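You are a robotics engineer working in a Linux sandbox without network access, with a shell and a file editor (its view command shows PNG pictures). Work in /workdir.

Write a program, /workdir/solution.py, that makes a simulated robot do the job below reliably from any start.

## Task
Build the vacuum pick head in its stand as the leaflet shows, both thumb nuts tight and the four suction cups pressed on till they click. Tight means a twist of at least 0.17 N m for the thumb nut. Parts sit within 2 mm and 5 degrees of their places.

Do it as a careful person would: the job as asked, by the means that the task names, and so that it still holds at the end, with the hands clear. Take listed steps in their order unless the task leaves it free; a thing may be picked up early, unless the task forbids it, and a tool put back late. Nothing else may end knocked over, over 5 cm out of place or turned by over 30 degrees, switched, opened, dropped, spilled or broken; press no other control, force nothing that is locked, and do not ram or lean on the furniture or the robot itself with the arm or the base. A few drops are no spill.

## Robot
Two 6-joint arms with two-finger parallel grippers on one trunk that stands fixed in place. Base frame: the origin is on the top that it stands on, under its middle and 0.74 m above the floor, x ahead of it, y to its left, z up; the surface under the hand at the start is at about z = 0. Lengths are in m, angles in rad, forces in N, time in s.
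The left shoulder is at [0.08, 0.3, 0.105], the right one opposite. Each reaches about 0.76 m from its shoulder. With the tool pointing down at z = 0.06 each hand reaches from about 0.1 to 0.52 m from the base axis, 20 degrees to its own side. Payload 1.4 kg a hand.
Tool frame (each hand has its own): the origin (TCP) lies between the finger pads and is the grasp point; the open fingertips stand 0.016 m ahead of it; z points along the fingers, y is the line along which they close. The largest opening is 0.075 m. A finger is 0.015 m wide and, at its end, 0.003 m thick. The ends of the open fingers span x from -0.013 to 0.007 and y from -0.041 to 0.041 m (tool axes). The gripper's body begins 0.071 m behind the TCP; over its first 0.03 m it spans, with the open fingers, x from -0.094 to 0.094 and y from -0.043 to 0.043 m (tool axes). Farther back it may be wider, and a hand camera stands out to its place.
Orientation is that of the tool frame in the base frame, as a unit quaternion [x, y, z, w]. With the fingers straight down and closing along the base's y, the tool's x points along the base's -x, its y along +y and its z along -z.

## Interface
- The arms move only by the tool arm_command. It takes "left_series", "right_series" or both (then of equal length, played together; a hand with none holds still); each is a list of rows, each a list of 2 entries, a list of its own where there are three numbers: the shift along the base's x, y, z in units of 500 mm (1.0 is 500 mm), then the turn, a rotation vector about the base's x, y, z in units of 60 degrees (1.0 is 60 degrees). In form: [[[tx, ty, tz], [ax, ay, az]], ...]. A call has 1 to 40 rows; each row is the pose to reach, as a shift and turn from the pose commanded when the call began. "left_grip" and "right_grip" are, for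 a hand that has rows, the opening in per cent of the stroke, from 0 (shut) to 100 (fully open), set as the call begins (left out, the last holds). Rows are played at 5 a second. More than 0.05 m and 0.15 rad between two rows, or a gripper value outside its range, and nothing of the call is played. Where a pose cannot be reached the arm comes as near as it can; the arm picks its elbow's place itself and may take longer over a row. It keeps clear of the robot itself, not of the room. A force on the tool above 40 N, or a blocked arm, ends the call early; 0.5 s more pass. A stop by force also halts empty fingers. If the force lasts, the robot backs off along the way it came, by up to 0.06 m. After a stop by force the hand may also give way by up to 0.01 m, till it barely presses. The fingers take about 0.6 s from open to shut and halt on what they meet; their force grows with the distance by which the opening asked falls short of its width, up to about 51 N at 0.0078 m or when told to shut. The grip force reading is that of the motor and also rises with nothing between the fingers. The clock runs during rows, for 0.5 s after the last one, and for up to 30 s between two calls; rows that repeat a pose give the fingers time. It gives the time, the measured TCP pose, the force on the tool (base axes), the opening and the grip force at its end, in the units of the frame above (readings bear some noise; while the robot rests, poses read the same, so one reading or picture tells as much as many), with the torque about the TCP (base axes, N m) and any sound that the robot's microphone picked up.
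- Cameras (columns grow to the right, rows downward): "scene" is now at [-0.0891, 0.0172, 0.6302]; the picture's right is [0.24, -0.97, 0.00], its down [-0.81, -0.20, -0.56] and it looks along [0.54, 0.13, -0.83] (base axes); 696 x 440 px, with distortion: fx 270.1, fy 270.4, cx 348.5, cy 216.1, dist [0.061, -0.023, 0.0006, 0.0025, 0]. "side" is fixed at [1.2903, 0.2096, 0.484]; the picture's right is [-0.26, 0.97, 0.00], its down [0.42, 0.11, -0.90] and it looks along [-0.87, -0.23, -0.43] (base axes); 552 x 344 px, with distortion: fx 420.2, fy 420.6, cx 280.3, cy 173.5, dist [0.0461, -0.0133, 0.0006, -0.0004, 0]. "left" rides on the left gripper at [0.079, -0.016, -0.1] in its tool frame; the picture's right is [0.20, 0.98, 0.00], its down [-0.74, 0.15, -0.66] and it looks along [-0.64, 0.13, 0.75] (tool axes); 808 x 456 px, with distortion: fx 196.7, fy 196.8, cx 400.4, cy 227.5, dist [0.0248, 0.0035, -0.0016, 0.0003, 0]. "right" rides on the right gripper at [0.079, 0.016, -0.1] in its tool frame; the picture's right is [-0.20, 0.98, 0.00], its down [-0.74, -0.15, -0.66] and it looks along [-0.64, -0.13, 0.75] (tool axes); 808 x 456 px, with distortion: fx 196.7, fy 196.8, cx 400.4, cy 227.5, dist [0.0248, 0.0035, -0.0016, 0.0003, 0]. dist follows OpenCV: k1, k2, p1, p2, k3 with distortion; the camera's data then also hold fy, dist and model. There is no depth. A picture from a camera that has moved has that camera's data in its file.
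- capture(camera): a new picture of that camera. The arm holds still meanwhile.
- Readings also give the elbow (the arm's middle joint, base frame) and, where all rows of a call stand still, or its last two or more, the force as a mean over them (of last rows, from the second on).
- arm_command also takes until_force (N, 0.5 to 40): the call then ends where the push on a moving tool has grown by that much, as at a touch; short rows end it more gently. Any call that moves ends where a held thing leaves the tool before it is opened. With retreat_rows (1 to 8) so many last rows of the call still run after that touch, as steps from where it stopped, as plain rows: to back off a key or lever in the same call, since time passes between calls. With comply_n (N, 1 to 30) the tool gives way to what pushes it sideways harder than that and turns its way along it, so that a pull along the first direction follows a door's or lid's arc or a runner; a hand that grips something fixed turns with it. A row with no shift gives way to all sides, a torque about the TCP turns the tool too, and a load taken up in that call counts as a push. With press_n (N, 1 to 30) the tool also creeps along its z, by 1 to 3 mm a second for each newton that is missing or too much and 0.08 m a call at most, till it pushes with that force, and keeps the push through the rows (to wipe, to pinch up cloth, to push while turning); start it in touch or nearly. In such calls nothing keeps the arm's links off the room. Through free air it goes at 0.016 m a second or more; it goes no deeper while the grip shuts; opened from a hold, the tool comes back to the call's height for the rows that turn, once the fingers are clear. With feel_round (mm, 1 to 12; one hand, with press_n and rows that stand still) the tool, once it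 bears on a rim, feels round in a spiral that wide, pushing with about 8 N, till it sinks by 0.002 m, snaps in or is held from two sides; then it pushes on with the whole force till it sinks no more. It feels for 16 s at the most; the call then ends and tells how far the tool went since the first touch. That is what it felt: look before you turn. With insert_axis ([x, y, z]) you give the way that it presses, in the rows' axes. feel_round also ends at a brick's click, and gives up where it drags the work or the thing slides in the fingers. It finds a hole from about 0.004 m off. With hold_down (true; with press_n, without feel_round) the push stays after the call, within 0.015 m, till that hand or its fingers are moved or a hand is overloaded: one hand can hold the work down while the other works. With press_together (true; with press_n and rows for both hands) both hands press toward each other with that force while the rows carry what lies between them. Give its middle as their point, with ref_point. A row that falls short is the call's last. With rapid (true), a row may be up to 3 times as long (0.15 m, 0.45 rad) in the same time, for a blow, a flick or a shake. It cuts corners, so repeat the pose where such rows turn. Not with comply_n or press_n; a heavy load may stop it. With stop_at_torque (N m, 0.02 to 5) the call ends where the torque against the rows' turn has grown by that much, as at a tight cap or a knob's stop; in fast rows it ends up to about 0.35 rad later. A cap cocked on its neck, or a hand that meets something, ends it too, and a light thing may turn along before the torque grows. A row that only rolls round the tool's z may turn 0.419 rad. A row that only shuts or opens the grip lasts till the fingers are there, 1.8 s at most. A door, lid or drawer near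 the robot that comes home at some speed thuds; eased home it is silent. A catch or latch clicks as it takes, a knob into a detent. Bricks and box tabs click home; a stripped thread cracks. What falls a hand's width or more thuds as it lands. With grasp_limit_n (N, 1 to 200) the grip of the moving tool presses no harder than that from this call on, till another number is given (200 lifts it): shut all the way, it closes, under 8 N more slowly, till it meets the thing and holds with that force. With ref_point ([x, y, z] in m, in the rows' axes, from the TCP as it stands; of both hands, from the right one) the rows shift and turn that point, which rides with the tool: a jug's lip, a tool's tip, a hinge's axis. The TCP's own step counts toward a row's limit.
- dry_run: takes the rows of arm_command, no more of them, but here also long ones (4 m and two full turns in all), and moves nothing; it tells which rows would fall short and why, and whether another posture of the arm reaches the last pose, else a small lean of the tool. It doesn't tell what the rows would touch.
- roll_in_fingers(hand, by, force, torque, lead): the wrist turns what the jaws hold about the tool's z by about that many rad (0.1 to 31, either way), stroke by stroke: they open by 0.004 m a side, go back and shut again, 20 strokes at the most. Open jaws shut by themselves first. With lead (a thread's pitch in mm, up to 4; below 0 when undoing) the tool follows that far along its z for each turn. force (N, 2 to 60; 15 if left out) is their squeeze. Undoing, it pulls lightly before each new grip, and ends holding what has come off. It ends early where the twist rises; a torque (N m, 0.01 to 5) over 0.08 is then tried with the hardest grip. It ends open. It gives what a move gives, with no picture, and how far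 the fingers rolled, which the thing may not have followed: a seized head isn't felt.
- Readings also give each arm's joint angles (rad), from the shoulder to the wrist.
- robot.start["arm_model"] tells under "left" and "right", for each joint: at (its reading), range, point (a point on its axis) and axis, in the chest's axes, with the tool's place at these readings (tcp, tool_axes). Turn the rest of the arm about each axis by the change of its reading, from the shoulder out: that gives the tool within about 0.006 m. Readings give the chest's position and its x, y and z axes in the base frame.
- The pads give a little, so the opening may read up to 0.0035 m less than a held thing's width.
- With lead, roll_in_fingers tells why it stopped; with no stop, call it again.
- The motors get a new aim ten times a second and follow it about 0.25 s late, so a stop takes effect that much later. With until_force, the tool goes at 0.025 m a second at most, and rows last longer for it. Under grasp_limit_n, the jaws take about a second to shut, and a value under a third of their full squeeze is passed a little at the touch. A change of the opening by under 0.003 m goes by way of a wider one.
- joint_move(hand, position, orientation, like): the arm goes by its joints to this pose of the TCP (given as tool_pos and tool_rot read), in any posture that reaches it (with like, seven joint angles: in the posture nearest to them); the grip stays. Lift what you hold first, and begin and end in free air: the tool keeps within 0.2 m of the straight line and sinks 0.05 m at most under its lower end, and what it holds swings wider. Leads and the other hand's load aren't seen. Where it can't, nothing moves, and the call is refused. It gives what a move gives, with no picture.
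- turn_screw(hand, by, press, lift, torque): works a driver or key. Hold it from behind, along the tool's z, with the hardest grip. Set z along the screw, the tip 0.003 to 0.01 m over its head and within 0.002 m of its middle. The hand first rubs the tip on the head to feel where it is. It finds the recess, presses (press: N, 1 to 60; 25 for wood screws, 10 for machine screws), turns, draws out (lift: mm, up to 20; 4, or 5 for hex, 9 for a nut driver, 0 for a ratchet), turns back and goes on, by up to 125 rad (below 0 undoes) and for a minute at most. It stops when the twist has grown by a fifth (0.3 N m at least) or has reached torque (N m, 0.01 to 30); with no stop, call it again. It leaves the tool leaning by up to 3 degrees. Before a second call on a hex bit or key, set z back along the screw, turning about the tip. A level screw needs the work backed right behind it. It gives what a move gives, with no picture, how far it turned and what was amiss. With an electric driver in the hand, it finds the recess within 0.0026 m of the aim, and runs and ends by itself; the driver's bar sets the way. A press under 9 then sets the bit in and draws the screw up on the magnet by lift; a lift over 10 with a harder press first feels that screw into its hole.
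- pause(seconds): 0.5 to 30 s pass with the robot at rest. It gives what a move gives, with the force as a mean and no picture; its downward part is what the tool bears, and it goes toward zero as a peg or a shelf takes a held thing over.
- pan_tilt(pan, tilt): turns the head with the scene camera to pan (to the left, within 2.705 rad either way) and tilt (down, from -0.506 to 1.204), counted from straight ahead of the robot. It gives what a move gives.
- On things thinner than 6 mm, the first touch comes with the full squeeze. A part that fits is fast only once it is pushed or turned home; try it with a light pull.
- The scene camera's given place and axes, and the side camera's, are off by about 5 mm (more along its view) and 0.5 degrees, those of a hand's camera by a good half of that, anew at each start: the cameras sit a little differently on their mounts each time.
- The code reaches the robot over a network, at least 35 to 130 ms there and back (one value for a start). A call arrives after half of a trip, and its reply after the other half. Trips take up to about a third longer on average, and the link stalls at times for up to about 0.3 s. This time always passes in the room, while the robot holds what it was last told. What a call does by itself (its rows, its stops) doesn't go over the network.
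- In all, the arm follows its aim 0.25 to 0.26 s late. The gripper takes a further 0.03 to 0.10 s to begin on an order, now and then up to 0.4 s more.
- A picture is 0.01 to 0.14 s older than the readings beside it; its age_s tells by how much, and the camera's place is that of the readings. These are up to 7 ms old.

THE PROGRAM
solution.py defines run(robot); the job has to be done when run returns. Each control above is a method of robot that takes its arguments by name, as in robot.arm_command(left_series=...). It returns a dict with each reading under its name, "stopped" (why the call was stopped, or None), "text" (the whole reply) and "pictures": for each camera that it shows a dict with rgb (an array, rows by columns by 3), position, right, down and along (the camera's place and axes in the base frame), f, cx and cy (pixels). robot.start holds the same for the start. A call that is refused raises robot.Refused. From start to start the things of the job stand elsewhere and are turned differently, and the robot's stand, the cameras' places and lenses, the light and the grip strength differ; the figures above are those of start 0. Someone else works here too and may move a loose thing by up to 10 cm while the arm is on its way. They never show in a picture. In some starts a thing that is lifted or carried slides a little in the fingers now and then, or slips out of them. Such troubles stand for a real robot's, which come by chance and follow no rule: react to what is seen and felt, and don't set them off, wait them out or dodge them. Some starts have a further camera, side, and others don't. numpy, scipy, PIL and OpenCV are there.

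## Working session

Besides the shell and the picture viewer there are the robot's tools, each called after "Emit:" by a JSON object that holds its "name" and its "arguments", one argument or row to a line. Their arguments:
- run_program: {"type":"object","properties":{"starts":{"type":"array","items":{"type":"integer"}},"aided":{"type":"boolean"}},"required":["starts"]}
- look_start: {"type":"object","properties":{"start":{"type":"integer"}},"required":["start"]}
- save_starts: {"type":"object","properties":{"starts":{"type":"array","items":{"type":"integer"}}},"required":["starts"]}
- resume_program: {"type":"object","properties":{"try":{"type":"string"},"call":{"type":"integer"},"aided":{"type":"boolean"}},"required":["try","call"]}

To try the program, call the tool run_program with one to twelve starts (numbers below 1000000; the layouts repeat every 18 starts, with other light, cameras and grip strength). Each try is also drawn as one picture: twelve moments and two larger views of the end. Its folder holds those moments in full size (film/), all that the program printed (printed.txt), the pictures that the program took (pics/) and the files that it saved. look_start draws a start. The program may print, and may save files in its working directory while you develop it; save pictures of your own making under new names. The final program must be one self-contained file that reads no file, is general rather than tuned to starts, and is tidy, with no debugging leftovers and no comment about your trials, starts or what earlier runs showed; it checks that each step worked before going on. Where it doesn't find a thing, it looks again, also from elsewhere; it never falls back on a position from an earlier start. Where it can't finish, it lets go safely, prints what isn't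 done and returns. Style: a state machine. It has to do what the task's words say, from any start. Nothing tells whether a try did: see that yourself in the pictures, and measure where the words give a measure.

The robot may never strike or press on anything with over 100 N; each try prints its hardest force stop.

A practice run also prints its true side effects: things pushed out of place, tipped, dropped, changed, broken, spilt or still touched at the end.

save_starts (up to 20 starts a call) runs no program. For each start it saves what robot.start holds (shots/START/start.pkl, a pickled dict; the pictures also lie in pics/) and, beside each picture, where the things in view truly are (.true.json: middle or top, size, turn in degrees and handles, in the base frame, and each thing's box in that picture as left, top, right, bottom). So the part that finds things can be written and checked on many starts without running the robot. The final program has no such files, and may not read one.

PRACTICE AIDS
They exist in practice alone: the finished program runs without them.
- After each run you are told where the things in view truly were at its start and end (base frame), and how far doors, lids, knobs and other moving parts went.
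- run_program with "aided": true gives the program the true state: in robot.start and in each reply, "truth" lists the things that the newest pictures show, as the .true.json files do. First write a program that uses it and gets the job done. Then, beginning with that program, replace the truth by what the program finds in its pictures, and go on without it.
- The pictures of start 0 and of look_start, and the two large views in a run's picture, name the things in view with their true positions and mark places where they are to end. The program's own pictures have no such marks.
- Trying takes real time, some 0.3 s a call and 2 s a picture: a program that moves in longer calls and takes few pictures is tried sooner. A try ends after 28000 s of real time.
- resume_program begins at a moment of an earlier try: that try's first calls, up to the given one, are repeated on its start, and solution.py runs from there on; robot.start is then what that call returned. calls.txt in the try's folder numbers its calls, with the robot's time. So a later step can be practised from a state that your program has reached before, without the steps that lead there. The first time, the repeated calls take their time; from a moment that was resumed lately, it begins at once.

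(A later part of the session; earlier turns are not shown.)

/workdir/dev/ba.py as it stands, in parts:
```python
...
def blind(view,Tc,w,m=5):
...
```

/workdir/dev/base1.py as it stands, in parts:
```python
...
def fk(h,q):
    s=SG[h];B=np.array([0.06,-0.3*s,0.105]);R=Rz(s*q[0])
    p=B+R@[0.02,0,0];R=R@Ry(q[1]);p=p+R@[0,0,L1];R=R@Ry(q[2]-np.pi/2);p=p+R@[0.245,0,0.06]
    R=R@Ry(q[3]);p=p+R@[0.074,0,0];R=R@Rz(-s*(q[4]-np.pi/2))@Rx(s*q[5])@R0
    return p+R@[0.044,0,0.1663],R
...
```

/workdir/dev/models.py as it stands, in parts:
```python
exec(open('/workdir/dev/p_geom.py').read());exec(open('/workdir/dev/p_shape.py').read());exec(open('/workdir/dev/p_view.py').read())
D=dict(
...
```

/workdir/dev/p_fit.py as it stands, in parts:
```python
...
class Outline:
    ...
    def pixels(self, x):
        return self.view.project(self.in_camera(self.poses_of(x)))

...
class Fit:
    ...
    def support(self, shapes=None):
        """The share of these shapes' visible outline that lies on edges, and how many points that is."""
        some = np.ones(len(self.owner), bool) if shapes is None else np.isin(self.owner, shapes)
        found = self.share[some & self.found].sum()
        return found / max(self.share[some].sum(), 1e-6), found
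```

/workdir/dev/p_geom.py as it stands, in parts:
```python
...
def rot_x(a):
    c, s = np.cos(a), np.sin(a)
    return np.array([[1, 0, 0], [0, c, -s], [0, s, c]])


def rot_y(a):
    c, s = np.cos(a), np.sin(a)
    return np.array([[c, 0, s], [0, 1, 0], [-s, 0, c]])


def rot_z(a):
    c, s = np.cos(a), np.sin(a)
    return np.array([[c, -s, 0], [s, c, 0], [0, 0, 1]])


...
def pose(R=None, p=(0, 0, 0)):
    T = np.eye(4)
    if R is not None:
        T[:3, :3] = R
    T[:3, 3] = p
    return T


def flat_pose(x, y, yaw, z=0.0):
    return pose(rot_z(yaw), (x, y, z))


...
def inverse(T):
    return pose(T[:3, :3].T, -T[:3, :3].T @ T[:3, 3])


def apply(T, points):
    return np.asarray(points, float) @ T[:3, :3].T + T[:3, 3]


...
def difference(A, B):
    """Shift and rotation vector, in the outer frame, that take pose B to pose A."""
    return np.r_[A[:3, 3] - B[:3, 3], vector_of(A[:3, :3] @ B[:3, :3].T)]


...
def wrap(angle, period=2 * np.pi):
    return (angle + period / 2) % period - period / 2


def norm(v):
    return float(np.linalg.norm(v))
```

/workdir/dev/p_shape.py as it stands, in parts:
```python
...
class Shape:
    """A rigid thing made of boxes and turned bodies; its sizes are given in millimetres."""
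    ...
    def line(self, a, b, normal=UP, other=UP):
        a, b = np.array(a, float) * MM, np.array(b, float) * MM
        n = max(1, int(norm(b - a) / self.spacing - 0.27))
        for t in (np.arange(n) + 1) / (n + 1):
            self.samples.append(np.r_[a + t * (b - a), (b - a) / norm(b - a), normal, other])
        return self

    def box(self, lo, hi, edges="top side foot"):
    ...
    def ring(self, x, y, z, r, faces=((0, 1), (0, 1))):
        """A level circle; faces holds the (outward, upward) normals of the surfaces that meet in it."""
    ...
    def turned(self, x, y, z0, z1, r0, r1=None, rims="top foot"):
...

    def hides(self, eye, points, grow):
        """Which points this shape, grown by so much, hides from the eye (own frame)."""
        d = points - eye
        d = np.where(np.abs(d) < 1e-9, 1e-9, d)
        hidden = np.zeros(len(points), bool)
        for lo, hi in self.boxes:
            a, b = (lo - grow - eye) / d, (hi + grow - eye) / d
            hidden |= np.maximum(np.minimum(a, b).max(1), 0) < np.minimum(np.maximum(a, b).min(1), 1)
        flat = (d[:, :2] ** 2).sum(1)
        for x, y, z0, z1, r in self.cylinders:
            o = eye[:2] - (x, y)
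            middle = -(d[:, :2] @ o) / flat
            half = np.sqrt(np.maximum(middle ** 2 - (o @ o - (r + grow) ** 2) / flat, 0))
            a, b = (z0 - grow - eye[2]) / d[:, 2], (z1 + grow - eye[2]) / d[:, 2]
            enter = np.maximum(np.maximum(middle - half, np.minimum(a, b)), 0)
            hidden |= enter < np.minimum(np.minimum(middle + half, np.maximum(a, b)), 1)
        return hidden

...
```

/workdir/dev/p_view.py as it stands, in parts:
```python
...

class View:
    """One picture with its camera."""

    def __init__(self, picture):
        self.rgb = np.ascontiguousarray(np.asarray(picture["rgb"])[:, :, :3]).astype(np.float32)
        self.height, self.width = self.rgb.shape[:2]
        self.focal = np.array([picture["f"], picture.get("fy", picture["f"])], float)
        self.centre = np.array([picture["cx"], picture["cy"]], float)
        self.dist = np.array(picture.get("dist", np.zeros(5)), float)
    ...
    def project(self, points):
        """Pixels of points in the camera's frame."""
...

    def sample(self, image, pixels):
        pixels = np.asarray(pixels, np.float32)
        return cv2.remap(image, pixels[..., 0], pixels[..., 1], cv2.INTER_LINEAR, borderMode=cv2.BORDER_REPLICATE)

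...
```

```bash
cd /workdir/dev; cat > p_things.py <<'EOF'

# ---------------------------------------------------------------- the things of the job (millimetres)

HOLES = (-48, -16, 16, 48)          # stem places along the bar
STUDS = (-88, 88)
STORED = (-75, -25, 25, 75)         # places along the stem block and the peg board
POCKET_FLOOR, BAR_HEIGHT, STUD_HEIGHT = 44, 22, 26
BAR_REST_HEIGHT, PLATE_REST_HEIGHT, BLOCK_HEIGHT, BOARD_HEIGHT = 34, 14, 20, 10
PLATE_HEIGHT, NUT_HEIGHT, CUP_HEIGHT = 8, 16, 22
SPIGOT, FLANGE, STEM_BODY, STEM_TOP = 14, 3, 35, 45


def stand_shape():
    shape = Shape().box((-135, -44.7, 0), (135, 44.7, 7.5), "top foot")
    for k in (-1, 1):
        inner, outer = k * 70.6, k * 111.5
        lo, hi = sorted((inner, outer))
        shape.box((lo, -26.2, 7.5), (hi, 26.2, POCKET_FLOOR), "side foot")
        shape.box((min(k * 105, outer), -26.2, POCKET_FLOOR), (max(k * 105, outer), 26.2, 54), "")
        shape.line((outer, -26.2, 54), (outer, 26.2, 54)).line((inner, -19, 44.3), (inner, 19, 44.3))
        for side in (-1, 1):
            shape.box((lo, min(side * 20, side * 26.2), POCKET_FLOOR), (hi, max(side * 20, side * 26.2), 54), "")
            shape.line((inner, side * 26.2, 54), (outer, side * 26.2, 54))
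    return shape


def bar_shape():
    shape = Shape().box((-103, -18, 0), (103, 18, 21.6)).turned(0, 0, -26, 0, 16.8, rims="foot")
    for x in HOLES:
        shape.ring(x, 0, 21.6, 6.6)
    for x in STUDS:
        shape.turned(x, 0, 21.6, 46.8, 3.8, rims="top")
    return shape


def plate_shape():
    shape = Shape().box((-103, -15, 0), (103, 15, 7.5))
    for x in HOLES + STUDS:
        shape.ring(x, 0, 7.5, 6.5 if x in HOLES else 4.5)
    return shape


def rest_shape(length, width, inner, height):
    shape = Shape().box((-length, -width, 0), (length, width, 3), "top foot")
    return shape.box((-length, -width, 3), (-inner, width, height), "top side") \
                .box((inner, -width, 3), (length, width, height), "top side")


def stem_shape():
    shape = Shape(2).turned(0, 0, 0, FLANGE, 9).turned(0, 0, FLANGE, STEM_BODY, 6, rims="top")
    return shape.turned(0, 0, STEM_BODY, 42, 3.6, rims="").ring(0, 0, STEM_TOP, 1.6).turned(0, 0, -SPIGOT, 0, 5, rims="foot")


def cup_shape():
    shape = Shape(2).turned(0, 0, 0, 8, 7.3, rims="foot").turned(0, 0, 10.7, 11.7, 9.9, rims="foot")
    return shape.turned(0, 0, 11.7, 21, 9.3, rims="").turned(0, 0, 21, CUP_HEIGHT, 9.7, rims="top")


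def nut_shape():
    return Shape(2).turned(0, 0, 6.4, NUT_HEIGHT, 11.8).ring(0, 0, NUT_HEIGHT, 4).turned(0, 0, 0, 6.4, 7.4, rims="foot")


def leaflet_shape():
    """A leaning sheet on an easel; its printed side looks along -y."""
    shape = Shape(8)
    corners = [(-210, -96, 2), (210, -96, 2), (210, 40, 265), (-210, 40, 265)]
    for a, b in zip(corners, corners[1:] + corners[:1]):
        shape.line(a, b, (0, -0.89, 0.46), (0, -0.89, 0.46))
    for k in range(8):
        shape.box((-212, -96 + 17 * k, 0), (212, 100, 33.5 * (k + 1)), "")
    return shape


def finger_shape(width):
    """The outline of both fingers as their own camera sees it, in the tool's frame."""
    shape = Shape(2.5)
    for side in (-1, 1):
        for chain in ([(7, 2, 15), (7.4, 6.8, -13.4), (7.8, 21, -48.2)], [(-3.1, -0.2, 16), (-15.9, -0.3, 1.5), (-50, 1.9, -37)]):
            points = [(x, side * (y + width / MM / 2), z) for x, y, z in chain]
            for a, b in zip(points, points[1:]):
                shape.line(a, b, (1, 0, 0), (1, 0, 0))
        shape.line((4.7, side * width / MM / 2, 16), (5.9, side * (width / MM / 2 + 1.5), 16), (1, 0, 0), (1, 0, 0))
    return shape


SHAPES = {
    "stand": stand_shape(), "bar": bar_shape(), "plate": plate_shape(), "stem": stem_shape(), "cup": cup_shape(),
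    "nut": nut_shape(), "leaflet": leaflet_shape(),
    "bar rest": rest_shape(85, 30, 65, BAR_REST_HEIGHT), "plate rest": rest_shape(75, 25, 65, PLATE_REST_HEIGHT),
    "block": Shape().box((-100, -20, 0), (100, 20, BLOCK_HEIGHT - 0.4)),
    "board": Shape().box((-100, -20, 0), (100, 20, BOARD_HEIGHT - 0.4)),
}

# What lies on each thing at the start: kind, place along it, height.
LOADS = {
    "stand": [], "leaflet": [], "nut": [],
    "bar rest": [("bar", 0, BAR_REST_HEIGHT)],
    "plate rest": [("plate", 0, PLATE_REST_HEIGHT)],
    "block": [("stem", x, BLOCK_HEIGHT) for x in STORED],
    "board": [("cup", x, BOARD_HEIGHT) for x in STORED],
}


def place(x, z):
    return pose(p=(x * MM, 0, z * MM))

EOF
cat > p_arm.py <<'EOF'

# ---------------------------------------------------------------- the arms' geometry

SIDE = {"left": -1, "right": 1}
LOW = np.array([-2.583, -1.536, 0.035, -1.536, 0.035, -2.059])
HIGH = np.array([3.019, 2.059, 3.054, 1.536, 3.107, 2.059])
UPPER_ARM, FOREARM, WRIST = 0.264, np.array([0.245, 0, 0.06]), 0.074
TCP_FROM_WRIST = np.array([0.044, 0, 0.1663])
FLANGE_AXES = np.array([[0, 0, 1.0], [0, 1, 0], [-1, 0, 0]])
STROKE = 0.075


def base_of(side):
    return np.array([0.06, -0.3 * SIDE[side], 0.0])


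def chain(side, q):
    """Shoulder, elbow, wrist joint, wrist centre and the tool's pose at these joint angles."""
    s = SIDE[side]
    R = rot_z(s * q[0])
    shoulder = base_of(side) + R @ (0.02, 0, 0.105)
    R = R @ rot_y(q[1])
    elbow = shoulder + R[:, 2] * UPPER_ARM
    R = R @ rot_y(q[2] - np.pi / 2)
    wrist = elbow + R @ FOREARM
    R = R @ rot_y(q[3])
    centre = wrist + R[:, 0] * WRIST
    R = R @ rot_z(-s * (q[4] - np.pi / 2)) @ rot_x(s * q[5]) @ FLANGE_AXES
    return shoulder, elbow, wrist, centre, pose(R, centre + R @ TCP_FROM_WRIST)


def forward(side, q):
    return chain(side, q)[-1]


def joints_for(side, T, margin=0.0):
    """Joint angles that give this tool pose and keep so far from their limits, or None."""
    s = SIDE[side]
    centre = T[:3, 3] - T[:3, :3] @ TCP_FROM_WRIST - base_of(side) - (0, 0, 0.105)
    yaw = np.arctan2(centre[1], centre[0])
    M = rot_z(-yaw) @ T[:3, :3] @ FLANGE_AXES.T
    dip = np.arctan2(-M[2, 0], M[0, 0])
    out, up = np.hypot(centre[0], centre[1]) - 0.02 - WRIST * np.cos(dip), centre[2] + WRIST * np.sin(dip)
    fore = norm(FOREARM)
    cosine = (out ** 2 + up ** 2 - UPPER_ARM ** 2 - fore ** 2) / (2 * UPPER_ARM * fore)
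    if abs(cosine) > 0.999:
        return None
    bend = np.arccos(cosine)
    q1 = np.arctan2(out, up) - np.arctan2(fore * np.sin(bend), UPPER_ARM + fore * np.cos(bend))
    q2 = bend + np.arctan2(FOREARM[2], FOREARM[0])
    q = np.array([s * yaw, q1, q2, wrap(dip - q1 - q2 + np.pi / 2), np.pi / 2 - s * np.arcsin(np.clip(M[1, 0], -1, 1)),
                  s * np.arctan2(-M[1, 2], M[1, 1])])
    return q if (q > LOW + margin).all() and (q < HIGH - margin).all() and bend > 3 * margin else None


def jacobian(side, q):
    T = forward(side, q)
    return np.column_stack([difference(forward(side, q + 1e-5 * e), T) * 1e5 for e in np.eye(6)])


def tool_axes(yaw, pitch):
    """Fingers that close level and lean from straight down by the pitch, in the direction of the yaw."""
    return rot_z(yaw) @ rot_y(-pitch) @ np.diag([-1.0, 1, -1])


def camera_mount(side):
    s = SIDE[side]
    u, _, vt = np.linalg.svd([[-0.2029 * s, -0.7386, -0.6429], [0.9792, -0.153 * s, -0.1333 * s], [0, -0.6566, 0.7542]])
    return pose(u @ vt, (0.0788, 0.0163 * s, -0.1002))


# Balls (x, y, z, radius in millimetres) that fill a finger, with y from its pad, and the rest of the gripper.
FINGER_BALLS = MM * np.array([
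    (5.5, 1, 14.5, 1.5), (-2, 1, 14.5, 1.5), (4.5, 2, 6, 2.5), (-2, 2, 6, 2), (-9, 2, 6, 2), (4, 3, -4, 3), (-7, 3, -4, 3),
    (-18, 2.5, -4, 2.5), (3.5, 4, -15, 4), (-11, 4, -15, 4), (-26, 3, -15, 3), (1, 7, -30, 7), (-18, 6, -30, 6),
    (-38, 5, -30, 5), (-3, 11, -48, 11), (-25, 10, -48, 10), (-52, 8, -48, 8), (-4, 12, -64, 12), (-35, 12, -64, 12),
    (-68, 12, -64, 12)])
BODY_BALLS = MM * np.array(
    [(x, y, -80, 18) for x in (-74, -42, -9) for y in (-28, 0, 28)] + [(-44, 0, z, 34) for z in (-112, -140, -168)]
    + [(5, 3, -112, 8), (25, 7, -110, 8), (45, 10, -108, 8), (63, 13, -106, 8), (84, 17, -106, 16)])


def gripper_balls(side, width):
    fingers = FINGER_BALLS + (0, width / 2, 0, 0)
    return np.vstack([fingers, fingers * (1, -1, 1, 1), BODY_BALLS * (1, SIDE[side], 1, 1)])


def balls_along(a, b, radius, count):
    return np.c_[np.linspace(a, b, count), np.full(count, radius)]


def moved_balls(T, balls):
    return np.c_[apply(T, balls[:, :3]), balls[:, 3]]


def arm_balls(side, q, width):
    """Balls that fill the foot and upper arm, the forearm, and the gripper."""
    shoulder, elbow, wrist, centre, T = chain(side, q)
    foot = balls_along(base_of(side) + 0.02 * UP, base_of(side) + 0.09 * UP, 0.045, 3)
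    upper = np.vstack([foot, balls_along(shoulder, elbow, 0.04, 7)])
    fore = np.vstack([balls_along(elbow, wrist, 0.045, 7), balls_along(wrist, centre, 0.038, 3)])
    return upper, fore, moved_balls(T, gripper_balls(side, width))


MAST_BALLS = np.vstack([balls_along((0, 0, 0), (0, 0, 0.02), 0.05, 2), balls_along((0, 0, 0.03), (-0.16, 0, 0.55), 0.028, 16)])


def gap_between(balls, others):
    distance = np.linalg.norm(balls[:, None, :3] - others[None, :, :3], axis=2)
    return (distance - balls[:, 3:] - others[:, 3]).min()

EOF
python3 - <<'EOF'
import re
s=open('/workdir/dev/p_shape.py').read()
if 'def gaps' not in s:
    s=s.rstrip('\n')+'''

    def gaps(self, balls):
        """How far each ball (own frame) stays from this shape."""
        gaps = np.full(len(balls), np.inf)
        for lo, hi in self.boxes:
            out = np.maximum(lo - balls[:, :3], balls[:, :3] - hi)
            gaps = np.minimum(gaps, np.linalg.norm(np.maximum(out, 0), axis=1) + np.minimum(out.max(1), 0))
        for x, y, z0, z1, r in self.cylinders:
            radial, axial = np.hypot(balls[:, 0] - x, balls[:, 1] - y) - r, np.maximum(z0 - balls[:, 2], balls[:, 2] - z1)
            gaps = np.minimum(gaps, np.hypot(np.maximum(radial, 0), np.maximum(axial, 0)) + np.minimum(np.maximum(radial, axial), 0))
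        return gaps - balls[:, 3]

'''
    open('/workdir/dev/p_shape.py','w').write(s)
EOF
cat > lib.py <<'EOF'
import sys,os,glob,pickle,json,time
sys.path.insert(0,'/workdir/dev')
from util import load_pic,montage,crop
PARTS=[l.strip() for l in open('/workdir/dev/parts.txt') if l.strip()]
for _p in PARTS:
    exec(compile(open(f'/workdir/dev/{_p}.py').read(),f'/workdir/dev/{_p}.py','exec'))
np.set_printoptions(precision=4,suppress=True,linewidth=200)
def truth(s):
    T={}
    for f in glob.glob(f'/workdir/shots/{s}/pics/*.true.json'):
        for t in json.load(open(f))['things']: T[(t['name'],tuple(t['centre']))]=t
    return list(T.values())
def start(s): return pickle.load(open(f'/workdir/shots/{s}/start.pkl','rb'))
EOF
printf 'p_geom\np_shape\np_view\np_fit\np_things\np_arm\n' > parts.txt
python3 - <<'EOF'
exec(open('/workdir/dev/lib.py').read())
import base1
rng=np.random.default_rng(0)
for h in SIDE:
    q=np.array([.3,.4,1.3,.9,1.2,.4]);p,R=base1.fk(h,q);T=forward(h,q);print(norm(T[:3,3]-p),norm(T[:3,:3]-R),joints_for(h,T))
# class look at colours
for s in (0,6,3,9,14,11):
    d=start(s);v=View(d['pictures']['scene']);C=inverse(v.told);o=[]
    for t in truth(s):
        if t['name'] in('keeper plate','suction cup','thumb nut','vacuum bar','stem block') and t['name'] not in [a for a,_ in o]:
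            c=np.array(t['centre']);c[2]=t['foot_top_z'][1] if t['name']!='vacuum bar' else .056
            if t['name']=='thumb nut': c[0]-=.007
            u=v.project(apply(C,[c]))[0].round().astype(int)
            if 0<=u[0]<696 and 0<=u[1]<440:o.append((t['name'],v.rgb[u[1],u[0]].astype(int).tolist()))
    print(s,o)
EOF
```

```text
0.0 0.0 [0.3 0.4 1.3 0.9 1.2 0.4]
0.0 0.0 [0.3 0.4 1.3 0.9 1.2 0.4]
0 [('vacuum bar', [201, 205, 223]), ('keeper plate', [252, 136, 90]), ('suction cup', [78, 107, 193]), ('thumb nut', [255, 255, 209]), ('stem block', [204, 206, 210])]
6 [('vacuum bar', [125, 125, 138]), ('keeper plate', [175, 120, 101]), ('suction cup', [196, 206, 240]), ('thumb nut', [69, 85, 68]), ('stem block', [199, 201, 206])]
3 [('vacuum bar', [44, 46, 49]), ('keeper plate', [63, 67, 72]), ('suction cup', [1, 36, 124]), ('thumb nut', [135, 107, 44]), ('stem block', [199, 203, 207])]
9 [('vacuum bar', [107, 113, 127]), ('keeper plate', [205, 93, 51]), ('suction cup', [168, 190, 242]), ('thumb nut', [51, 67, 59]), ('stem block', [217, 225, 233])]
14 [('vacuum bar', [164, 165, 172]), ('keeper plate', [253, 255, 255]), ('suction cup', [82, 133, 237]), ('thumb nut', [73, 73, 39]), ('stem block', [241, 244, 238])]
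11 [('vacuum bar', [155, 151, 155]), ('keeper plate', [247, 118, 74]), ('suction cup', [58, 93, 174]), ('thumb nut', [56, 58, 24]), ('stem block', [141, 138, 132])]
```

```bash
cd /workdir/dev; cat > p_survey.py <<'EOF'

# ---------------------------------------------------------------- finding things in the head camera's picture

CELL = 0.003
GRID_X, GRID_Y = np.arange(-0.2, 1.05, CELL), np.arange(-0.7, 0.85, CELL)


def patch(x0, x1, y0, y1):
    return np.mgrid[x0:x1 + 0.1:2.0, y0:y1 + 0.1:2.0].reshape(2, -1).T


def frame(length, width):
    points = patch(-length, length, -width, width)
    return points[(np.abs(points) > (length - 5, width - 5)).any(1)]


def spots(places, length, width):
    return np.vstack([patch(x - length, x + length, -width, width) for x in places])


# The look of each thing: points (mm), their height, the colour expected there and its weight.
LOOKS = {
    "leaflet": [(patch(-200, 200, -88, -78), 27, "pale", 1), (patch(-200, 200, -32, -22), 133, "pale", 1),
                (patch(-200, 200, 24, 34), 243, "pale", 1), (patch(-200, 200, -125, -108), 0, "pale", -1.5),
                (patch(-200, 200, 50, 60), 290, "pale", -1), (spots((-230, 230), 8, 6) + (0, -60), 70, "pale", -1)],
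    "stand": [(spots((-91, 91), 16, 22), 50, "dark", 2), (patch(-30, 30, -20, 20), 8, "dark", -0.5),
              (frame(131, 41), 8, "green", -1), (frame(148, 58), 0, "green", 1)],
    "plate rest": [(frame(100, 13), 21, "orange", 2), (frame(114, 27), 21, "orange", -1)],
    "board": [(spots(STORED, 5, 5), 25, "blue", 2), (frame(97, 17), 10, "pale", 1), (frame(114, 34), 0, "green", 1),
              (spots((-50, 0, 50), 3, 3), 25, "blue", -0.5)],
    "block": [(frame(97, 17), 20, "pale", 2), (frame(118, 38), 10, "green", 1.5), (spots(STORED, 5, 5), 35, "blue", -0.7)],
    "bar rest": [(frame(100, 15), 56, "green", -1), (frame(100, 15), 56, "dark", -0.5), (frame(100, 15), 56, "orange", -0.5),
                 (frame(82, 27), 15, "green", -1), (frame(125, 50), 30, "green", 1.5)],
    "nut": [(frame(9, 9), 12, "brass", 2), (frame(24, 24), 6, "green", 1), (frame(24, 24), 6, "brass", -1)],
}


def colour_maps(view):
    """How much each pixel is (1) or isn't (-1) of each colour; 0 where the view is blind."""
    red, green, blue = np.log(cv2.GaussianBlur(view.rgb, (0, 0), 0.6) + 8).transpose(2, 0, 1)
    warm, cold = red - green, blue - green
    table = (warm < -0.12) & (cold < 0.03) & (view.blind == 0)
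    if table.sum() < 100:
        table = view.blind == 0
    light = (red + green + blue) / 3
    light = light - np.median(light[table])
    off_table = warm - 0.55 * np.median(warm[table])
    levels = {"green": np.minimum(-off_table, 0.12 - cold) / 0.05, "orange": (warm - 0.33) / 0.1,
              "blue": np.minimum(cold - 0.33, -warm + 0.05) / 0.1,
              "brass": np.minimum(np.minimum(warm - cold - 0.3, 0.42 - warm), warm + 0.12) / 0.08,
              "dark": np.minimum(-light - 0.35, 0.3 - cold) / 0.15,
              "pale": np.minimum(np.minimum(light + 0.1, off_table), 0.3 - np.abs(warm - cold)) / 0.08}
    return {name: np.where(view.blind == 0, np.clip(level, -1, 1), 0).astype(np.float32) for name, level in levels.items()}


class Overview:
    """The head camera's picture, laid flat on the table at whatever height is asked for."""

    def __init__(self, view, camera):
        self.view, self.camera, self.pixels = view, camera, {}
        self.colours = colour_maps(view)

    def flat(self, colour, height):
        if height not in self.pixels:
            x, y = np.meshgrid(GRID_X, GRID_Y, indexing="ij")
            points = apply(inverse(self.camera), np.stack([x, y, np.full(x.shape, height * MM)], -1))
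            self.pixels[height] = np.where(points[..., 2:] > 0.05, self.view.project(points), -9).astype(np.float32)
        return cv2.remap(self.colours[colour], self.pixels[height], None, cv2.INTER_LINEAR)

    def candidates(self, kind, count):
        """The places (score, x, y, yaw) that look most like this kind of thing."""
        probes = LOOKS[kind]
        maps = [self.flat(colour, height) for _, height, colour, _ in probes]
        size = int(max(np.linalg.norm(points, axis=1).max() for points, *_ in probes) * MM / CELL) + 2
        yaws = [0.0] if kind == "nut" else np.arange(0, 360 if kind == "leaflet" else 180, 5) * DEG
        best, best_yaw = np.full(maps[0].shape, -9.0), np.zeros(maps[0].shape)
        for yaw in yaws:
            score = 0
            for (points, _, _, weight), image in zip(probes, maps):
                kernel = np.zeros((2 * size + 1,) * 2, np.float32)
                cells = (points @ rot_z(yaw)[:2, :2].T * MM / CELL).round().astype(int) + size
                np.add.at(kernel, tuple(cells.T), weight / len(cells))
                score = score + cv2.filter2D(image, -1, kernel, borderType=cv2.BORDER_CONSTANT)
            best_yaw[score > best] = yaw
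            best = np.maximum(best, score)
        found = []
        for _ in range(count):
            i, j = np.unravel_index(best.argmax(), best.shape)
            found.append((best[i, j] / sum(abs(p[3]) for p in probes), GRID_X[i], GRID_Y[j], best_yaw[i, j]))
            cv2.circle(best, (int(j), int(i)), 8 if kind == "nut" else 18, -9, -1)
        return found

    def refine(self, kind, x, y, yaw):
        """Lays the thing's outline on the picture; gives its place and the share of the outline found."""
        items = [(kind, pose())] + [(load, place(along, z)) for load, along, z in LOADS[kind]]
        back = inverse(self.camera)
        spread = (0.015, 0.015, 0.06) if kind == "leaflet" else (0.006, 0.006, 0.05 * (kind != "nut"))
        fit = Fit(self.view, [SHAPES[k] for k, _ in items], lambda v: [back @ flat_pose(*v) @ T for _, T in items],
                  np.array([x, y, yaw]), np.diag(np.square(spread)))
        return fit.x, fit.support()[0]

    def cover(self, kind, T):
        """Takes a thing that has been found out of the search for the others."""
        solids = [(kind, T)] + [(load, T @ place(along, z)) for load, along, z in LOADS[kind]]
        for name, at in solids:
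            for lo, hi in SHAPES[name].boxes:
                corners = np.array(np.meshgrid(*zip(lo, hi))).reshape(3, -1).T
                self.view.hide(apply(inverse(self.camera) @ at, corners), 0)
        for image in self.colours.values():
            image[self.view.blind > 0] = 0

EOF
python3 - <<'EOF'
s=open('/workdir/dev/p_view.py').read()
if 'def hide' not in s:
    s=s.replace('''    def sample(self''','''    def hide(self, points, margin):
        """Makes the view blind over the hull of these points (camera frame)."""
        hull = cv2.convexHull(self.project(points).round().astype(np.int32))
        cv2.fillConvexPoly(self.blind, hull, 1)
        if margin:
            cv2.polylines(self.blind, [hull], True, 1, 2 * margin)

    def hide_balls(self, balls):
        """Makes the view blind over these balls (camera frame)."""
        for ball in balls[balls[:, 2] > balls[:, 3] + 0.02]:
            self.hide(ball[:3] + ball[3] * DIRECTIONS, 0)

    def sample(self''')
    s=s.replace('''class View:''','''DIRECTIONS = np.array([d / norm(d) for d in np.mgrid[-1:2, -1:2, -1:2].reshape(3, -1).T if d.any()])


class View:''')
    open('/workdir/dev/p_view.py','w').write(s)
EOF
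echo p_survey >> parts.txt
cat > t_survey.py <<'EOF'
exec(open('/workdir/dev/lib.py').read())
NAME={'leaflet':'leaflet','plate rest':'keeper plate','bar rest':'vacuum bar','block':'stem block','board':'peg board','nut':'thumb nut','stand':'x'}
for s in map(int,sys.argv[1:]):
    t0=time.time();d=start(s);v=View(d['pictures']['scene']);TT=truth(s)
    for h in SIDE: v.hide_balls(moved_balls(inverse(v.told),np.vstack(arm_balls(h,np.delete(d[h+'_joint angles'],2),.075))))
    v.hide_balls(moved_balls(inverse(v.told),MAST_BALLS))
    o=Overview(v,v.told);out=[]
    for kind in ['leaflet','stand','plate rest','board','block','bar rest','nut']:
        cs=[]
        for sc,x,y,yaw in o.candidates(kind,3):
            p,sup=o.refine(kind,x,y,yaw);cs.append((sc+sup,sc,sup,p))
        cs.sort(key=lambda c:-c[0]);txt=kind+':'
        for _,sc,sup,p in cs[:3 if kind=='nut' else 2]:
            e=[(np.hypot(*(p[:2]-t['centre'][:2]))*1e3,wrap(p[2]-t['yaw']*DEG,np.pi)/DEG) for t in TT if t['name']==NAME[kind]]
            txt+=f' {sc:.2f}/{sup:.2f}'+(f'[{min(e)[0]:.0f}'+(f',{min(e)[1]:.0f}]' if kind!='nut' else ']') if e else f'({p[0]:.3f},{p[1]:.3f},{p[2]/DEG:.0f})')
        out.append(txt)
        if cs[0][1]>.45: o.cover(kind,flat_pose(*cs[0][3]))
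    print(s,round(time.time()-t0),' | '.join(out),flush=True)
EOF
export OMP_NUM_THREADS=1 OPENBLAS_NUM_THREADS=1; (python3 t_survey.py 9 13 14 2 3 4 5 7 8 > /tmp/a.txt 2>&1 & python3 t_survey.py 12 15 17 0 1 6 10 11 16 > /tmp/b.txt 2>&1; wait); cat /tmp/a.txt /tmp/b.txt
```

```text
9 26 leaflet: 0.61/1.00(0.560,-0.037,271) 0.57/0.90(0.562,-0.100,271) | stand: 0.46/0.89(0.204,0.079,90) 0.49/0.25(0.615,0.786,14) | plate rest: 0.75/0.87[17,-1] 0.68/0.64[34,-1] | board: 0.81/0.77[10,-0] 0.55/0.70[42,-0] | block: 0.97/0.89[10,-0] 0.75/0.26[778,-8] | bar rest: 0.81/0.92[17,-1] 0.57/0.30[514,1] | nut: 0.85/0.94[10] 0.94/0.85[10] 0.35/0.62[593]
13 26 leaflet: 0.85/1.00(0.561,0.002,269) 0.72/0.88(0.560,-0.052,269) | stand: 0.57/0.79(0.198,0.076,90) 0.56/0.12(0.245,0.727,1) | plate rest: 0.51/0.76[9,0] 0.19/0.25[91,62] | board: 0.90/0.75[7,-0] 0.47/0.54[56,-0] | block: 0.93/0.91[8,-0] 0.61/0.66[57,-0] | bar rest: 0.86/0.91[8,-0] 0.76/0.23[522,2] | nut: 0.96/0.85[5] 0.97/0.79[5] 0.35/0.55[634]
14 26 leaflet: 0.94/0.96(0.565,0.011,278) 0.83/0.86(0.573,-0.042,278) | stand: 0.60/0.77(0.201,0.071,90) 0.56/0.14(0.202,0.718,1) | plate rest: 0.40/0.76[6,0] 0.19/0.28[148,7] | board: 0.89/0.75[4,0] 0.51/0.50[47,0] | block: 0.96/0.86[5,0] 0.66/0.62[51,0] | bar rest: 0.79/0.96[6,-0] 0.74/0.22[486,-25] | nut: 0.94/0.93[5] 0.92/0.86[6] 0.37/0.68[662]
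2 25 leaflet: 0.95/1.00(0.623,-0.011,224) 0.94/0.95(0.663,0.027,224) | stand: 0.92/0.85(0.401,0.264,45) 0.38/0.16(0.041,-0.329,83) | plate rest: 0.20/0.84[66,-7] 0.22/0.58[138,-36] | board: 0.89/0.82[2,-0] 0.52/0.63[51,-0] | block: 0.96/0.82[1,-0] 0.64/0.59[51,-0] | bar rest: 0.66/0.15[437,17] 0.63/0.14[435,17] | nut: 0.96/0.81[2] 0.95/0.74[3] 0.30/0.00[60]
3 26 leaflet: 0.80/1.00[20,0] 0.79/0.97[36,0] | stand: 0.91/0.86(0.405,0.265,45) 0.39/0.22(0.465,0.381,66) | plate rest: 0.21/0.44[22,-5] 0.20/0.39[75,-62] | board: 0.95/0.80(0.215,0.035,39) 0.51/0.58(0.254,0.067,39) | block: 0.93/0.93[6,0] 0.61/0.67[51,0] | bar rest: 0.66/0.30[450,14] 0.60/0.28[442,14] | nut: 0.98/0.80[2] 0.96/0.77[2] 0.30/0.00[468]
4 27 leaflet: 0.98/1.00(0.537,-0.024,224) 0.88/0.94(0.576,0.015,224) | stand: 0.90/0.74(0.397,0.262,45) 0.40/0.35(0.971,0.760,153) | plate rest: 0.18/0.37[607,20] 0.18/0.01[713,-69] | board: 0.92/0.76[3,-0] 0.57/0.70[47,-0] | block: 1.00/0.82[4,-0] 0.67/0.60[45,-0] | bar rest: 0.63/0.19[688,23] 0.65/0.16[484,23] | nut: 0.93/0.90[3] 0.95/0.79[1] 0.29/0.00[193]
5 26 leaflet: 0.96/1.00(0.632,0.015,240) 0.86/0.93(0.659,0.063,240) | stand: 0.92/0.88(0.395,0.273,45) 0.43/0.07(0.215,-0.618,42) | plate rest: 0.46/0.84[10,-0] 0.34/0.57[93,0] | board: 0.95/0.93[7,1] 0.65/0.80[52,1] | block: 0.99/0.68[9,0] 0.70/0.50[42,1] | bar rest: 0.60/0.28[531,24] 0.65/0.21[474,23] | nut: 0.96/0.81[6] 0.95/0.76[7] 0.30/0.00[81]
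7 27 leaflet: 0.86/0.98[13,-0] 0.72/0.92[46,-0] | stand: 0.93/0.83(0.323,0.339,45) 0.42/0.22(0.385,-0.376,85) | plate rest: 0.18/0.91[674,19] 0.18/0.00[767,-70] | board: 0.93/0.90[7,0] 0.60/0.82[50,0] | block: 0.89/0.62[9,-0] 0.65/0.11[497,16] | bar rest: 0.65/0.17[728,-24] 0.60/0.21[460,-24] | nut: 0.96/0.77[5] 0.89/0.76[6] 0.33/0.56[462]
8 26 leaflet: 0.88/0.98(0.577,-0.021,217) 0.89/0.95(0.625,0.015,217) | stand: 0.91/0.88(0.406,0.268,45) 0.57/0.24(0.918,0.813,15) | plate rest: 0.18/0.72[307,27] 0.18/0.00[640,-64] | board: 0.95/0.89[3,-0] 0.55/0.64[48,-0] | block: 0.95/0.87[5,-0] 0.68/0.63[45,0] | bar rest: 0.66/0.20[837,-5] 0.66/0.18[481,-5] | nut: 0.97/0.80[3] 0.97/0.77[4] 0.33/0.00[407]
12 27 leaflet: 0.88/1.00(0.554,-0.062,236) 0.79/0.92(0.585,-0.016,236) | stand: 0.93/0.79(0.401,0.266,45) 0.38/0.52(0.532,0.389,41) | plate rest: 0.18/0.96[309,-2] 0.18/0.00[742,-81] | board: 0.93/0.91[2,0] 0.50/0.71[49,0] | block: 0.98/0.87[2,0] 0.63/0.64[50,0] | bar rest: 0.65/0.81[3,-0] 0.63/0.56[281,-44] | nut: 0.99/0.78[3] 0.97/0.76[2] 0.29/0.10[530]
15 25 leaflet: 0.77/0.98(0.736,0.093,237) 0.75/0.95(0.769,0.144,237) | stand: 0.93/0.84(0.403,0.269,46) 0.49/0.06(0.522,-0.244,49) | plate rest: 0.18/0.93[378,-8] 0.18/0.05[660,-85] | board: 0.97/0.80[3,1] 0.54/0.59[53,1] | block: 0.98/0.79[4,0] 0.72/0.55[47,0] | bar rest: 0.66/0.20[400,19] 0.62/0.20[760,19] | nut: 0.86/0.96[4] 0.91/0.79[3] 0.32/0.00[321]
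17 27 leaflet: 0.94/1.00[15,1] 0.84/0.92[66,0] | stand: 0.93/0.74(0.394,0.277,46) 0.44/0.45(0.532,0.409,42) | plate rest: 0.33/0.85[15,1] 0.19/0.40[47,-0] | board: 0.93/0.96[12,1] 0.48/0.71[57,1] | block: 0.95/0.80[12,1] 0.62/0.56[60,1] | bar rest: 0.65/0.12[506,-24] 0.60/0.17[551,-23] | nut: 0.97/0.77[10] 0.95/0.78[11] 0.30/0.00[192]
0 25 leaflet: 0.49/0.21[649,-69] 0.47/0.00[325,0] | stand: 0.87/0.96(0.518,0.049,-0) 0.37/0.43(0.428,-0.365,92) | plate rest: 0.88/0.84[8,-0] 0.60/0.75[27,-1] | board: 0.93/0.90[5,-0] 0.53/0.65[53,-0] | block: 1.00/0.81[5,-0] 0.74/0.70[585,-20] | bar rest: 0.83/0.90[7,0] 0.69/0.69[52,1] | nut: 0.96/0.79[4] 0.34/0.52[269] 0.32/0.00[148]
1 26 leaflet: 0.76/0.97[61,-1] 0.76/0.90[35,-1] | stand: 0.79/0.93(0.535,0.042,-1) 0.44/0.92(0.536,0.042,-1) | plate rest: 0.49/0.94[27,-1] 0.29/0.68[31,-1] | board: 0.93/0.85[14,-0] 0.69/0.81[58,-0] | block: 1.00/0.81[15,-0] 0.69/0.50[636,-15] | bar rest: 0.94/0.88[26,-0] 0.79/0.57[54,-1] | nut: 0.98/0.75[12] 0.33/0.78[14] 0.34/0.43[458]
6 26 leaflet: 0.80/0.88[40,0] 0.68/0.72[94,-0] | stand: 0.92/0.97(0.521,0.043,-0) 0.37/0.56(0.486,0.042,-0) | plate rest: 0.93/0.86[14,0] 0.58/0.66[30,0] | board: 0.96/0.90[11,-0] 0.56/0.73[49,-0] | block: 0.99/0.83[11,-1] 0.69/0.41[497,-6] | bar rest: 0.96/0.84[13,-0] 0.79/0.58[32,-1] | nut: 0.95/0.76[12] 0.96/0.69[11] 0.32/0.00[530]
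10 26 leaflet: 0.46/0.92[50,-0] 0.46/0.88[29,-0] | stand: 0.93/0.93(0.532,0.060,1) 0.34/0.54(0.490,0.059,1) | plate rest: 0.98/0.84[16,0] 0.58/0.64[48,0] | board: 0.93/0.91[8,0] 0.59/0.65[44,0] | block: 0.99/0.89[7,0] 0.70/0.52[571,36] | bar rest: 0.95/0.80[14,0] 0.80/0.82[15,0] | nut: 0.92/0.83[10] 0.95/0.74[8] 0.34/0.55[194]
11 28 leaflet: 0.91/0.96[46,-0] 0.85/0.93[23,-0] | stand: 0.86/0.94(0.478,0.106,-0) 0.45/0.15(0.086,-0.376,8) | plate rest: 0.99/0.91[10,1] 0.59/0.71[41,0] | board: 0.94/0.88[7,-0] 0.53/0.63[45,-0] | block: 0.97/0.91[8,0] 0.67/0.46[613,-23] | bar rest: 0.79/0.90[10,-0] 0.64/0.30[50,23] | nut: 0.99/0.76[8] 0.97/0.77[7] 0.32/0.54[342]
16 25 leaflet: 0.76/0.92[24,0] 0.70/0.76[77,0] | stand: 0.80/0.89(0.480,0.118,1) 0.45/0.10(0.116,-0.302,126) | plate rest: 0.97/0.93[21,1] 0.59/0.69[43,1] | board: 0.95/0.89[11,1] 0.69/0.77[56,1] | block: 1.00/0.90[11,0] 0.80/0.56[585,-22] | bar rest: 0.95/0.89[22,1] 0.81/0.66[68,3] | nut: 0.95/0.84[14] 0.96/0.76[13] 0.32/0.56[470]
```

```bash
cd /workdir/dev; python3 - <<'EOF'
exec(open('/workdir/dev/lib.py').read())
np.set_printoptions(precision=0,linewidth=200,formatter={'float':lambda x:'%4.0f'%x})
L=[e for e in pickle.load(open('../runs/005_start9/log.pkl','rb')) if 'cp' in e];prev=None;print(len(L))
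for e in L[:64]:
    h=e['h'];qc=joints_for(h,pose(e['cR'],e['cp']));r=e['rep'];q=joints_for(h,pose(Rotation.from_quat(r[h+'_tool_rot']).as_matrix(),r[h+'_tool_pos']));qj=np.delete(r[h+'_joint angles'],2)
    if prev is not None: print(h[0],'%.1f'%(r['time']-prev[2]),'dc',(qc-prev[0])*1e3,'dq',(qj-prev[1])*1e3,'lag',(qc-qj)*1e3)
    prev=qc,qj,r['time']
print(L[3]['rep']['right_tool_rot'],L[3]['rep']['left_joint angles'],json.load(open('../runs/006_start9/pics/003_left.json')))
EOF
```

```text
144
l 0.9 dc [   5    0    0    0    0   -0] dq [   2    0    0   -1    0    0] lag [   6   -6    7  -10    8    6]
l 0.8 dc [   5   -0    0    0    0    0] dq [   1    0    0    1    0    0] lag [  10   -6    7  -11    8    6]
l 0.8 dc [   5    0    0    0    0   -0] dq [   5    0    0    0    0    0] lag [  10   -6    7  -11    8    6]
l 0.8 dc [   5    0    0    0    0    0] dq [   6    0    0    0    0    0] lag [   9   -6    7  -11    8    6]
l 0.9 dc [   5    0    0    0    0    0] dq [   3   -2    0   -1   -2   -2] lag [  11   -4    7  -10   10    8]
l 0.8 dc [  -5    0    0    0    0   -0] dq [   0    2    0    1    2    2] lag [   6   -6    7  -11    8    6]
l 0.8 dc [  -5    0    0    0    0   -0] dq [   0    0    0   -1    0    0] lag [   1   -6    7  -10    8    6]
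l 0.9 dc [  -5    0    0    0    0    0] dq [  -5    0    0    0    0    0] lag [   1   -6    7  -10    8    6]
l 0.8 dc [  -5    0   -0    0    0   -0] dq [   0    0    0    1    0    0] lag [  -4   -6    7  -11    8    6]
l 0.8 dc [  -5    0    0    0    0    0] dq [   0    0    0   -1    0    0] lag [  -9   -6    7  -10    8    6]
l 0.9 dc [  -5    0    0    0    0    0] dq [  -7    0    0    0    0    0] lag [  -7   -6    7  -10    8    6]
l 0.8 dc [  -5   -0    0    0    0   -0] dq [  -3    0    0    0    0    0] lag [  -9   -6    7  -10    8    6]
l 0.8 dc [  -5    0   -0    0    0    0] dq [  -6    0    0    0    0    0] lag [  -8   -6    7  -10    8    6]
l 0.9 dc [  -5    0    0    0    0   -0] dq [  -5    0    0    0    0    0] lag [  -8   -6    7  -10    8    6]
l 0.8 dc [  -5   -0    0    0    0    0] dq [  -7    0    0    0    0    0] lag [  -6   -6    7  -10    8    6]
l 0.8 dc [  -5    0    0    0    0    0] dq [  -5    0    0    0    0    0] lag [  -6   -6    7  -10    8    6]
l 0.9 dc [  -5   -0    0    0    0   -0] dq [  -5    0    0    0    0    0] lag [  -6   -6    7  -10    8    6]
l 0.8 dc [   5    0   -0    0    0    0] dq [   1    0    0    0    0    2] lag [  -2   -6    7  -10    8    4]
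l 0.8 dc [   5    0    0    0    0   -0] dq [   2    0    0    0    0    0] lag [   1   -6    7  -10    8    4]
l 0.9 dc [   5    0   -0    0    0   -0] dq [   2    0    0    0    0   -2] lag [   4   -6    7  -10    8    6]
l 0.8 dc [   5    0    0    0    0    0] dq [   2    0    0    0    0    0] lag [   7   -6    7  -10    8    6]
l 0.8 dc [   5   -0    0    0    0   -0] dq [   1    0    0    0    0    0] lag [  11   -6    7  -10    8    6]
l 0.9 dc [   5    0   -0    0    0    0] dq [   6    0    0    0    0    0] lag [  10   -6    7  -10    8    6]
l 0.8 dc [  -0    5    0    0    0   -0] dq [   0    0    2    0    0    0] lag [  10   -1    5  -10    8    6]
l 0.8 dc [   0    5    0    0    0    0] dq [   1    0   -2   -2    0    0] lag [   9    4    7   -8    8    6]
l 0.8 dc [  -0    5   -0    0    0   -0] dq [   0    0    0    0    0    0] lag [   9    9    7   -8    8    6]
l 0.9 dc [   0    5    0    0    0    0] dq [   0    0    2   -2    0    0] lag [   9   14    5   -6    8    6]
l 0.8 dc [   0    5    0    0    0   -0] dq [   2    5    0   -2    2    0] lag [   7   14    5   -4    6    6]
l 0.8 dc [   0    5    0    0    0    0] dq [   0    3    0    0    0    0] lag [   7   16    5   -4    6    6]
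l 0.9 dc [  -0   -5   -0    0    0   -0] dq [   2    2    0    0    0    0] lag [   5    9    5   -4    6    6]
l 0.8 dc [   0   -5    0    0    0    0] dq [   0    0    0    0   -2    0] lag [   5    4    5   -4    8    6]
l 0.8 dc [   0   -5    0    0    0   -0] dq [   0    0    0    0    0    0] lag [   5   -1    5   -4    8    6]
l 0.9 dc [   0   -5    0    0    0    0] dq [   0   -2    2    0    0    0] lag [   5   -4    3   -4    8    6]
l 0.8 dc [  -0   -5   -0    0    0   -0] dq [   0    0    0    0    0    0] lag [   5   -9    3   -4    8    6]
l 0.8 dc [   0   -5    0    0    0    0] dq [   3    0    0    0    2    0] lag [   2  -14    3   -4    6    6]
l 0.9 dc [  -0   -5    0    0    0   -0] dq [   0   -1    0    0    0    2] lag [   2  -18    3   -4    6    4]
l 0.9 dc [   0   -5    0    0    0    0] dq [   0    0    0    0    0    0] lag [   2  -23    3   -4    6    4]
l 0.8 dc [   0   -5   -0    0    0   -0] dq [   0   -9    0    0    0   -2] lag [   2  -19    3   -4    6    6]
l 0.8 dc [   0   -5   -0    0    0    0] dq [   0    0    0    0    0    2] lag [   2  -24    3   -4    6    4]
l 0.9 dc [  -0   -5    0   -0    0   -0] dq [   0  -11    0    0    0   -2] lag [   2  -18    3   -4    6    6]
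l 0.8 dc [   0   -5    0    0    0    0] dq [   0   -7    0   -1    0    0] lag [   2  -16    3   -3    6    6]
l 0.8 dc [   0    5    0    0    0   -0] dq [   0   -1    0    0    0    2] lag [   2  -10    3   -3    6    4]
l 0.9 dc [   0    5   -0    0    0    0] dq [  -1    0    0    0    0    0] lag [   3   -5    3   -3    6    4]
l 0.8 dc [  -0    5    0   -0    0   -0] dq [   0    0    1    0    0    0] lag [   3   -0    2   -3    6    4]
l 0.8 dc [   0    5    0    0    0    0] dq [   1    1   -1    1    0   -2] lag [   2    4    3   -4    6    6]
l 0.9 dc [   0    5    0    0    0   -0] dq [   0    0    0    0    0    0] lag [   2    9    3   -4    6    6]
l 0.8 dc [   0    5   -0    0    0    0] dq [  -1    0    0    0    0    2] lag [   3   14    3   -4    6    4]
l 0.8 dc [  -0    0    5    0    0   -0] dq [   1    0    0    0    0   -2] lag [   2   14    8   -4    6    6]
l 0.9 dc [   0    0    5    0    0   -0] dq [   0    0    5   -1    0    0] lag [   2   14    8   -3    6    6]
l 0.8 dc [   0   -0    5    0    0    0] dq [   0    0    5    0    1    2] lag [   2   14    8   -3    5    4]
l 0.8 dc [  -0    0    5    0    0   -0] dq [   0    0    5    0    0    0] lag [   2   14    8   -3    5    4]
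l 0.8 dc [   0   -0    5    0    0    0] dq [   0    0    4    1    0    0] lag [   2   14    9   -4    5    4]
l 0.9 dc [   0   -0    5    0    0   -0] dq [   0    2    0    0   -1    0] lag [   2   12   14   -4    6    4]
l 0.8 dc [   0    0   -5    0    0    0] dq [   0    0    0    0    0    0] lag [   2   12    9   -4    6    4]
l 0.8 dc [  -0    0   -5    0    0   -0] dq [   0    2    0    0    1    0] lag [   2   10    4   -4    5    4]
l 0.9 dc [   0   -0   -5    0    0    0] dq [   0    0    0    0    0    0] lag [   2   10   -1   -4    5    4]
l 0.8 dc [  -0    0   -5    0    0   -0] dq [   0    2   -2    0    0    0] lag [   2    8   -4   -4    5    4]
l 0.8 dc [   0   -0   -5    0    0    0] dq [   0    0    0    0   -1    0] lag [   2    8   -9   -4    6    4]
l 0.9 dc [   0   -0   -5    0    0    0] dq [   2    0    0    0    0    0] lag [  -0    8  -14   -4    6    4]
l 0.8 dc [   0   -0   -5    0    0   -0] dq [  -2    0   -3    0    0    0] lag [   2    8  -16   -4    6    4]
l 0.8 dc [   0    0   -5    0    0    0] dq [   0    0   -2    0    0    0] lag [   2    8  -19   -4    6    4]
l 0.9 dc [  -0    0   -5    0    0   -0] dq [   0    0   -4    0    0    0] lag [   2    8  -20   -4    6    4]
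l 0.8 dc [  -0   -0   -5    0    0   -0] dq [   0    0  -10    0    0    0] lag [   2    8  -15   -4    6    4]
[0.003, 1.0, 0.006, -0.01] [0.654, 0.037, 0.0, 1.794, 1.059, 1.571, 0.026] {'position': [0.2554, 0.4401, 0.2267], 'right': [-0.7909, 0.6119, -0.0015], 'down': [0.4619, 0.5986, 0.6545], 'along': [0.4014, 0.517, -0.7561], 'f': 196.7, 'cx': 400.4, 'cy': 227.5, 'fy': 196.8, 'dist': [0.0248, 0.0035, -0.0016, 0.0003, 0], 'model': 'radial', 'age_s': 0.109}
```

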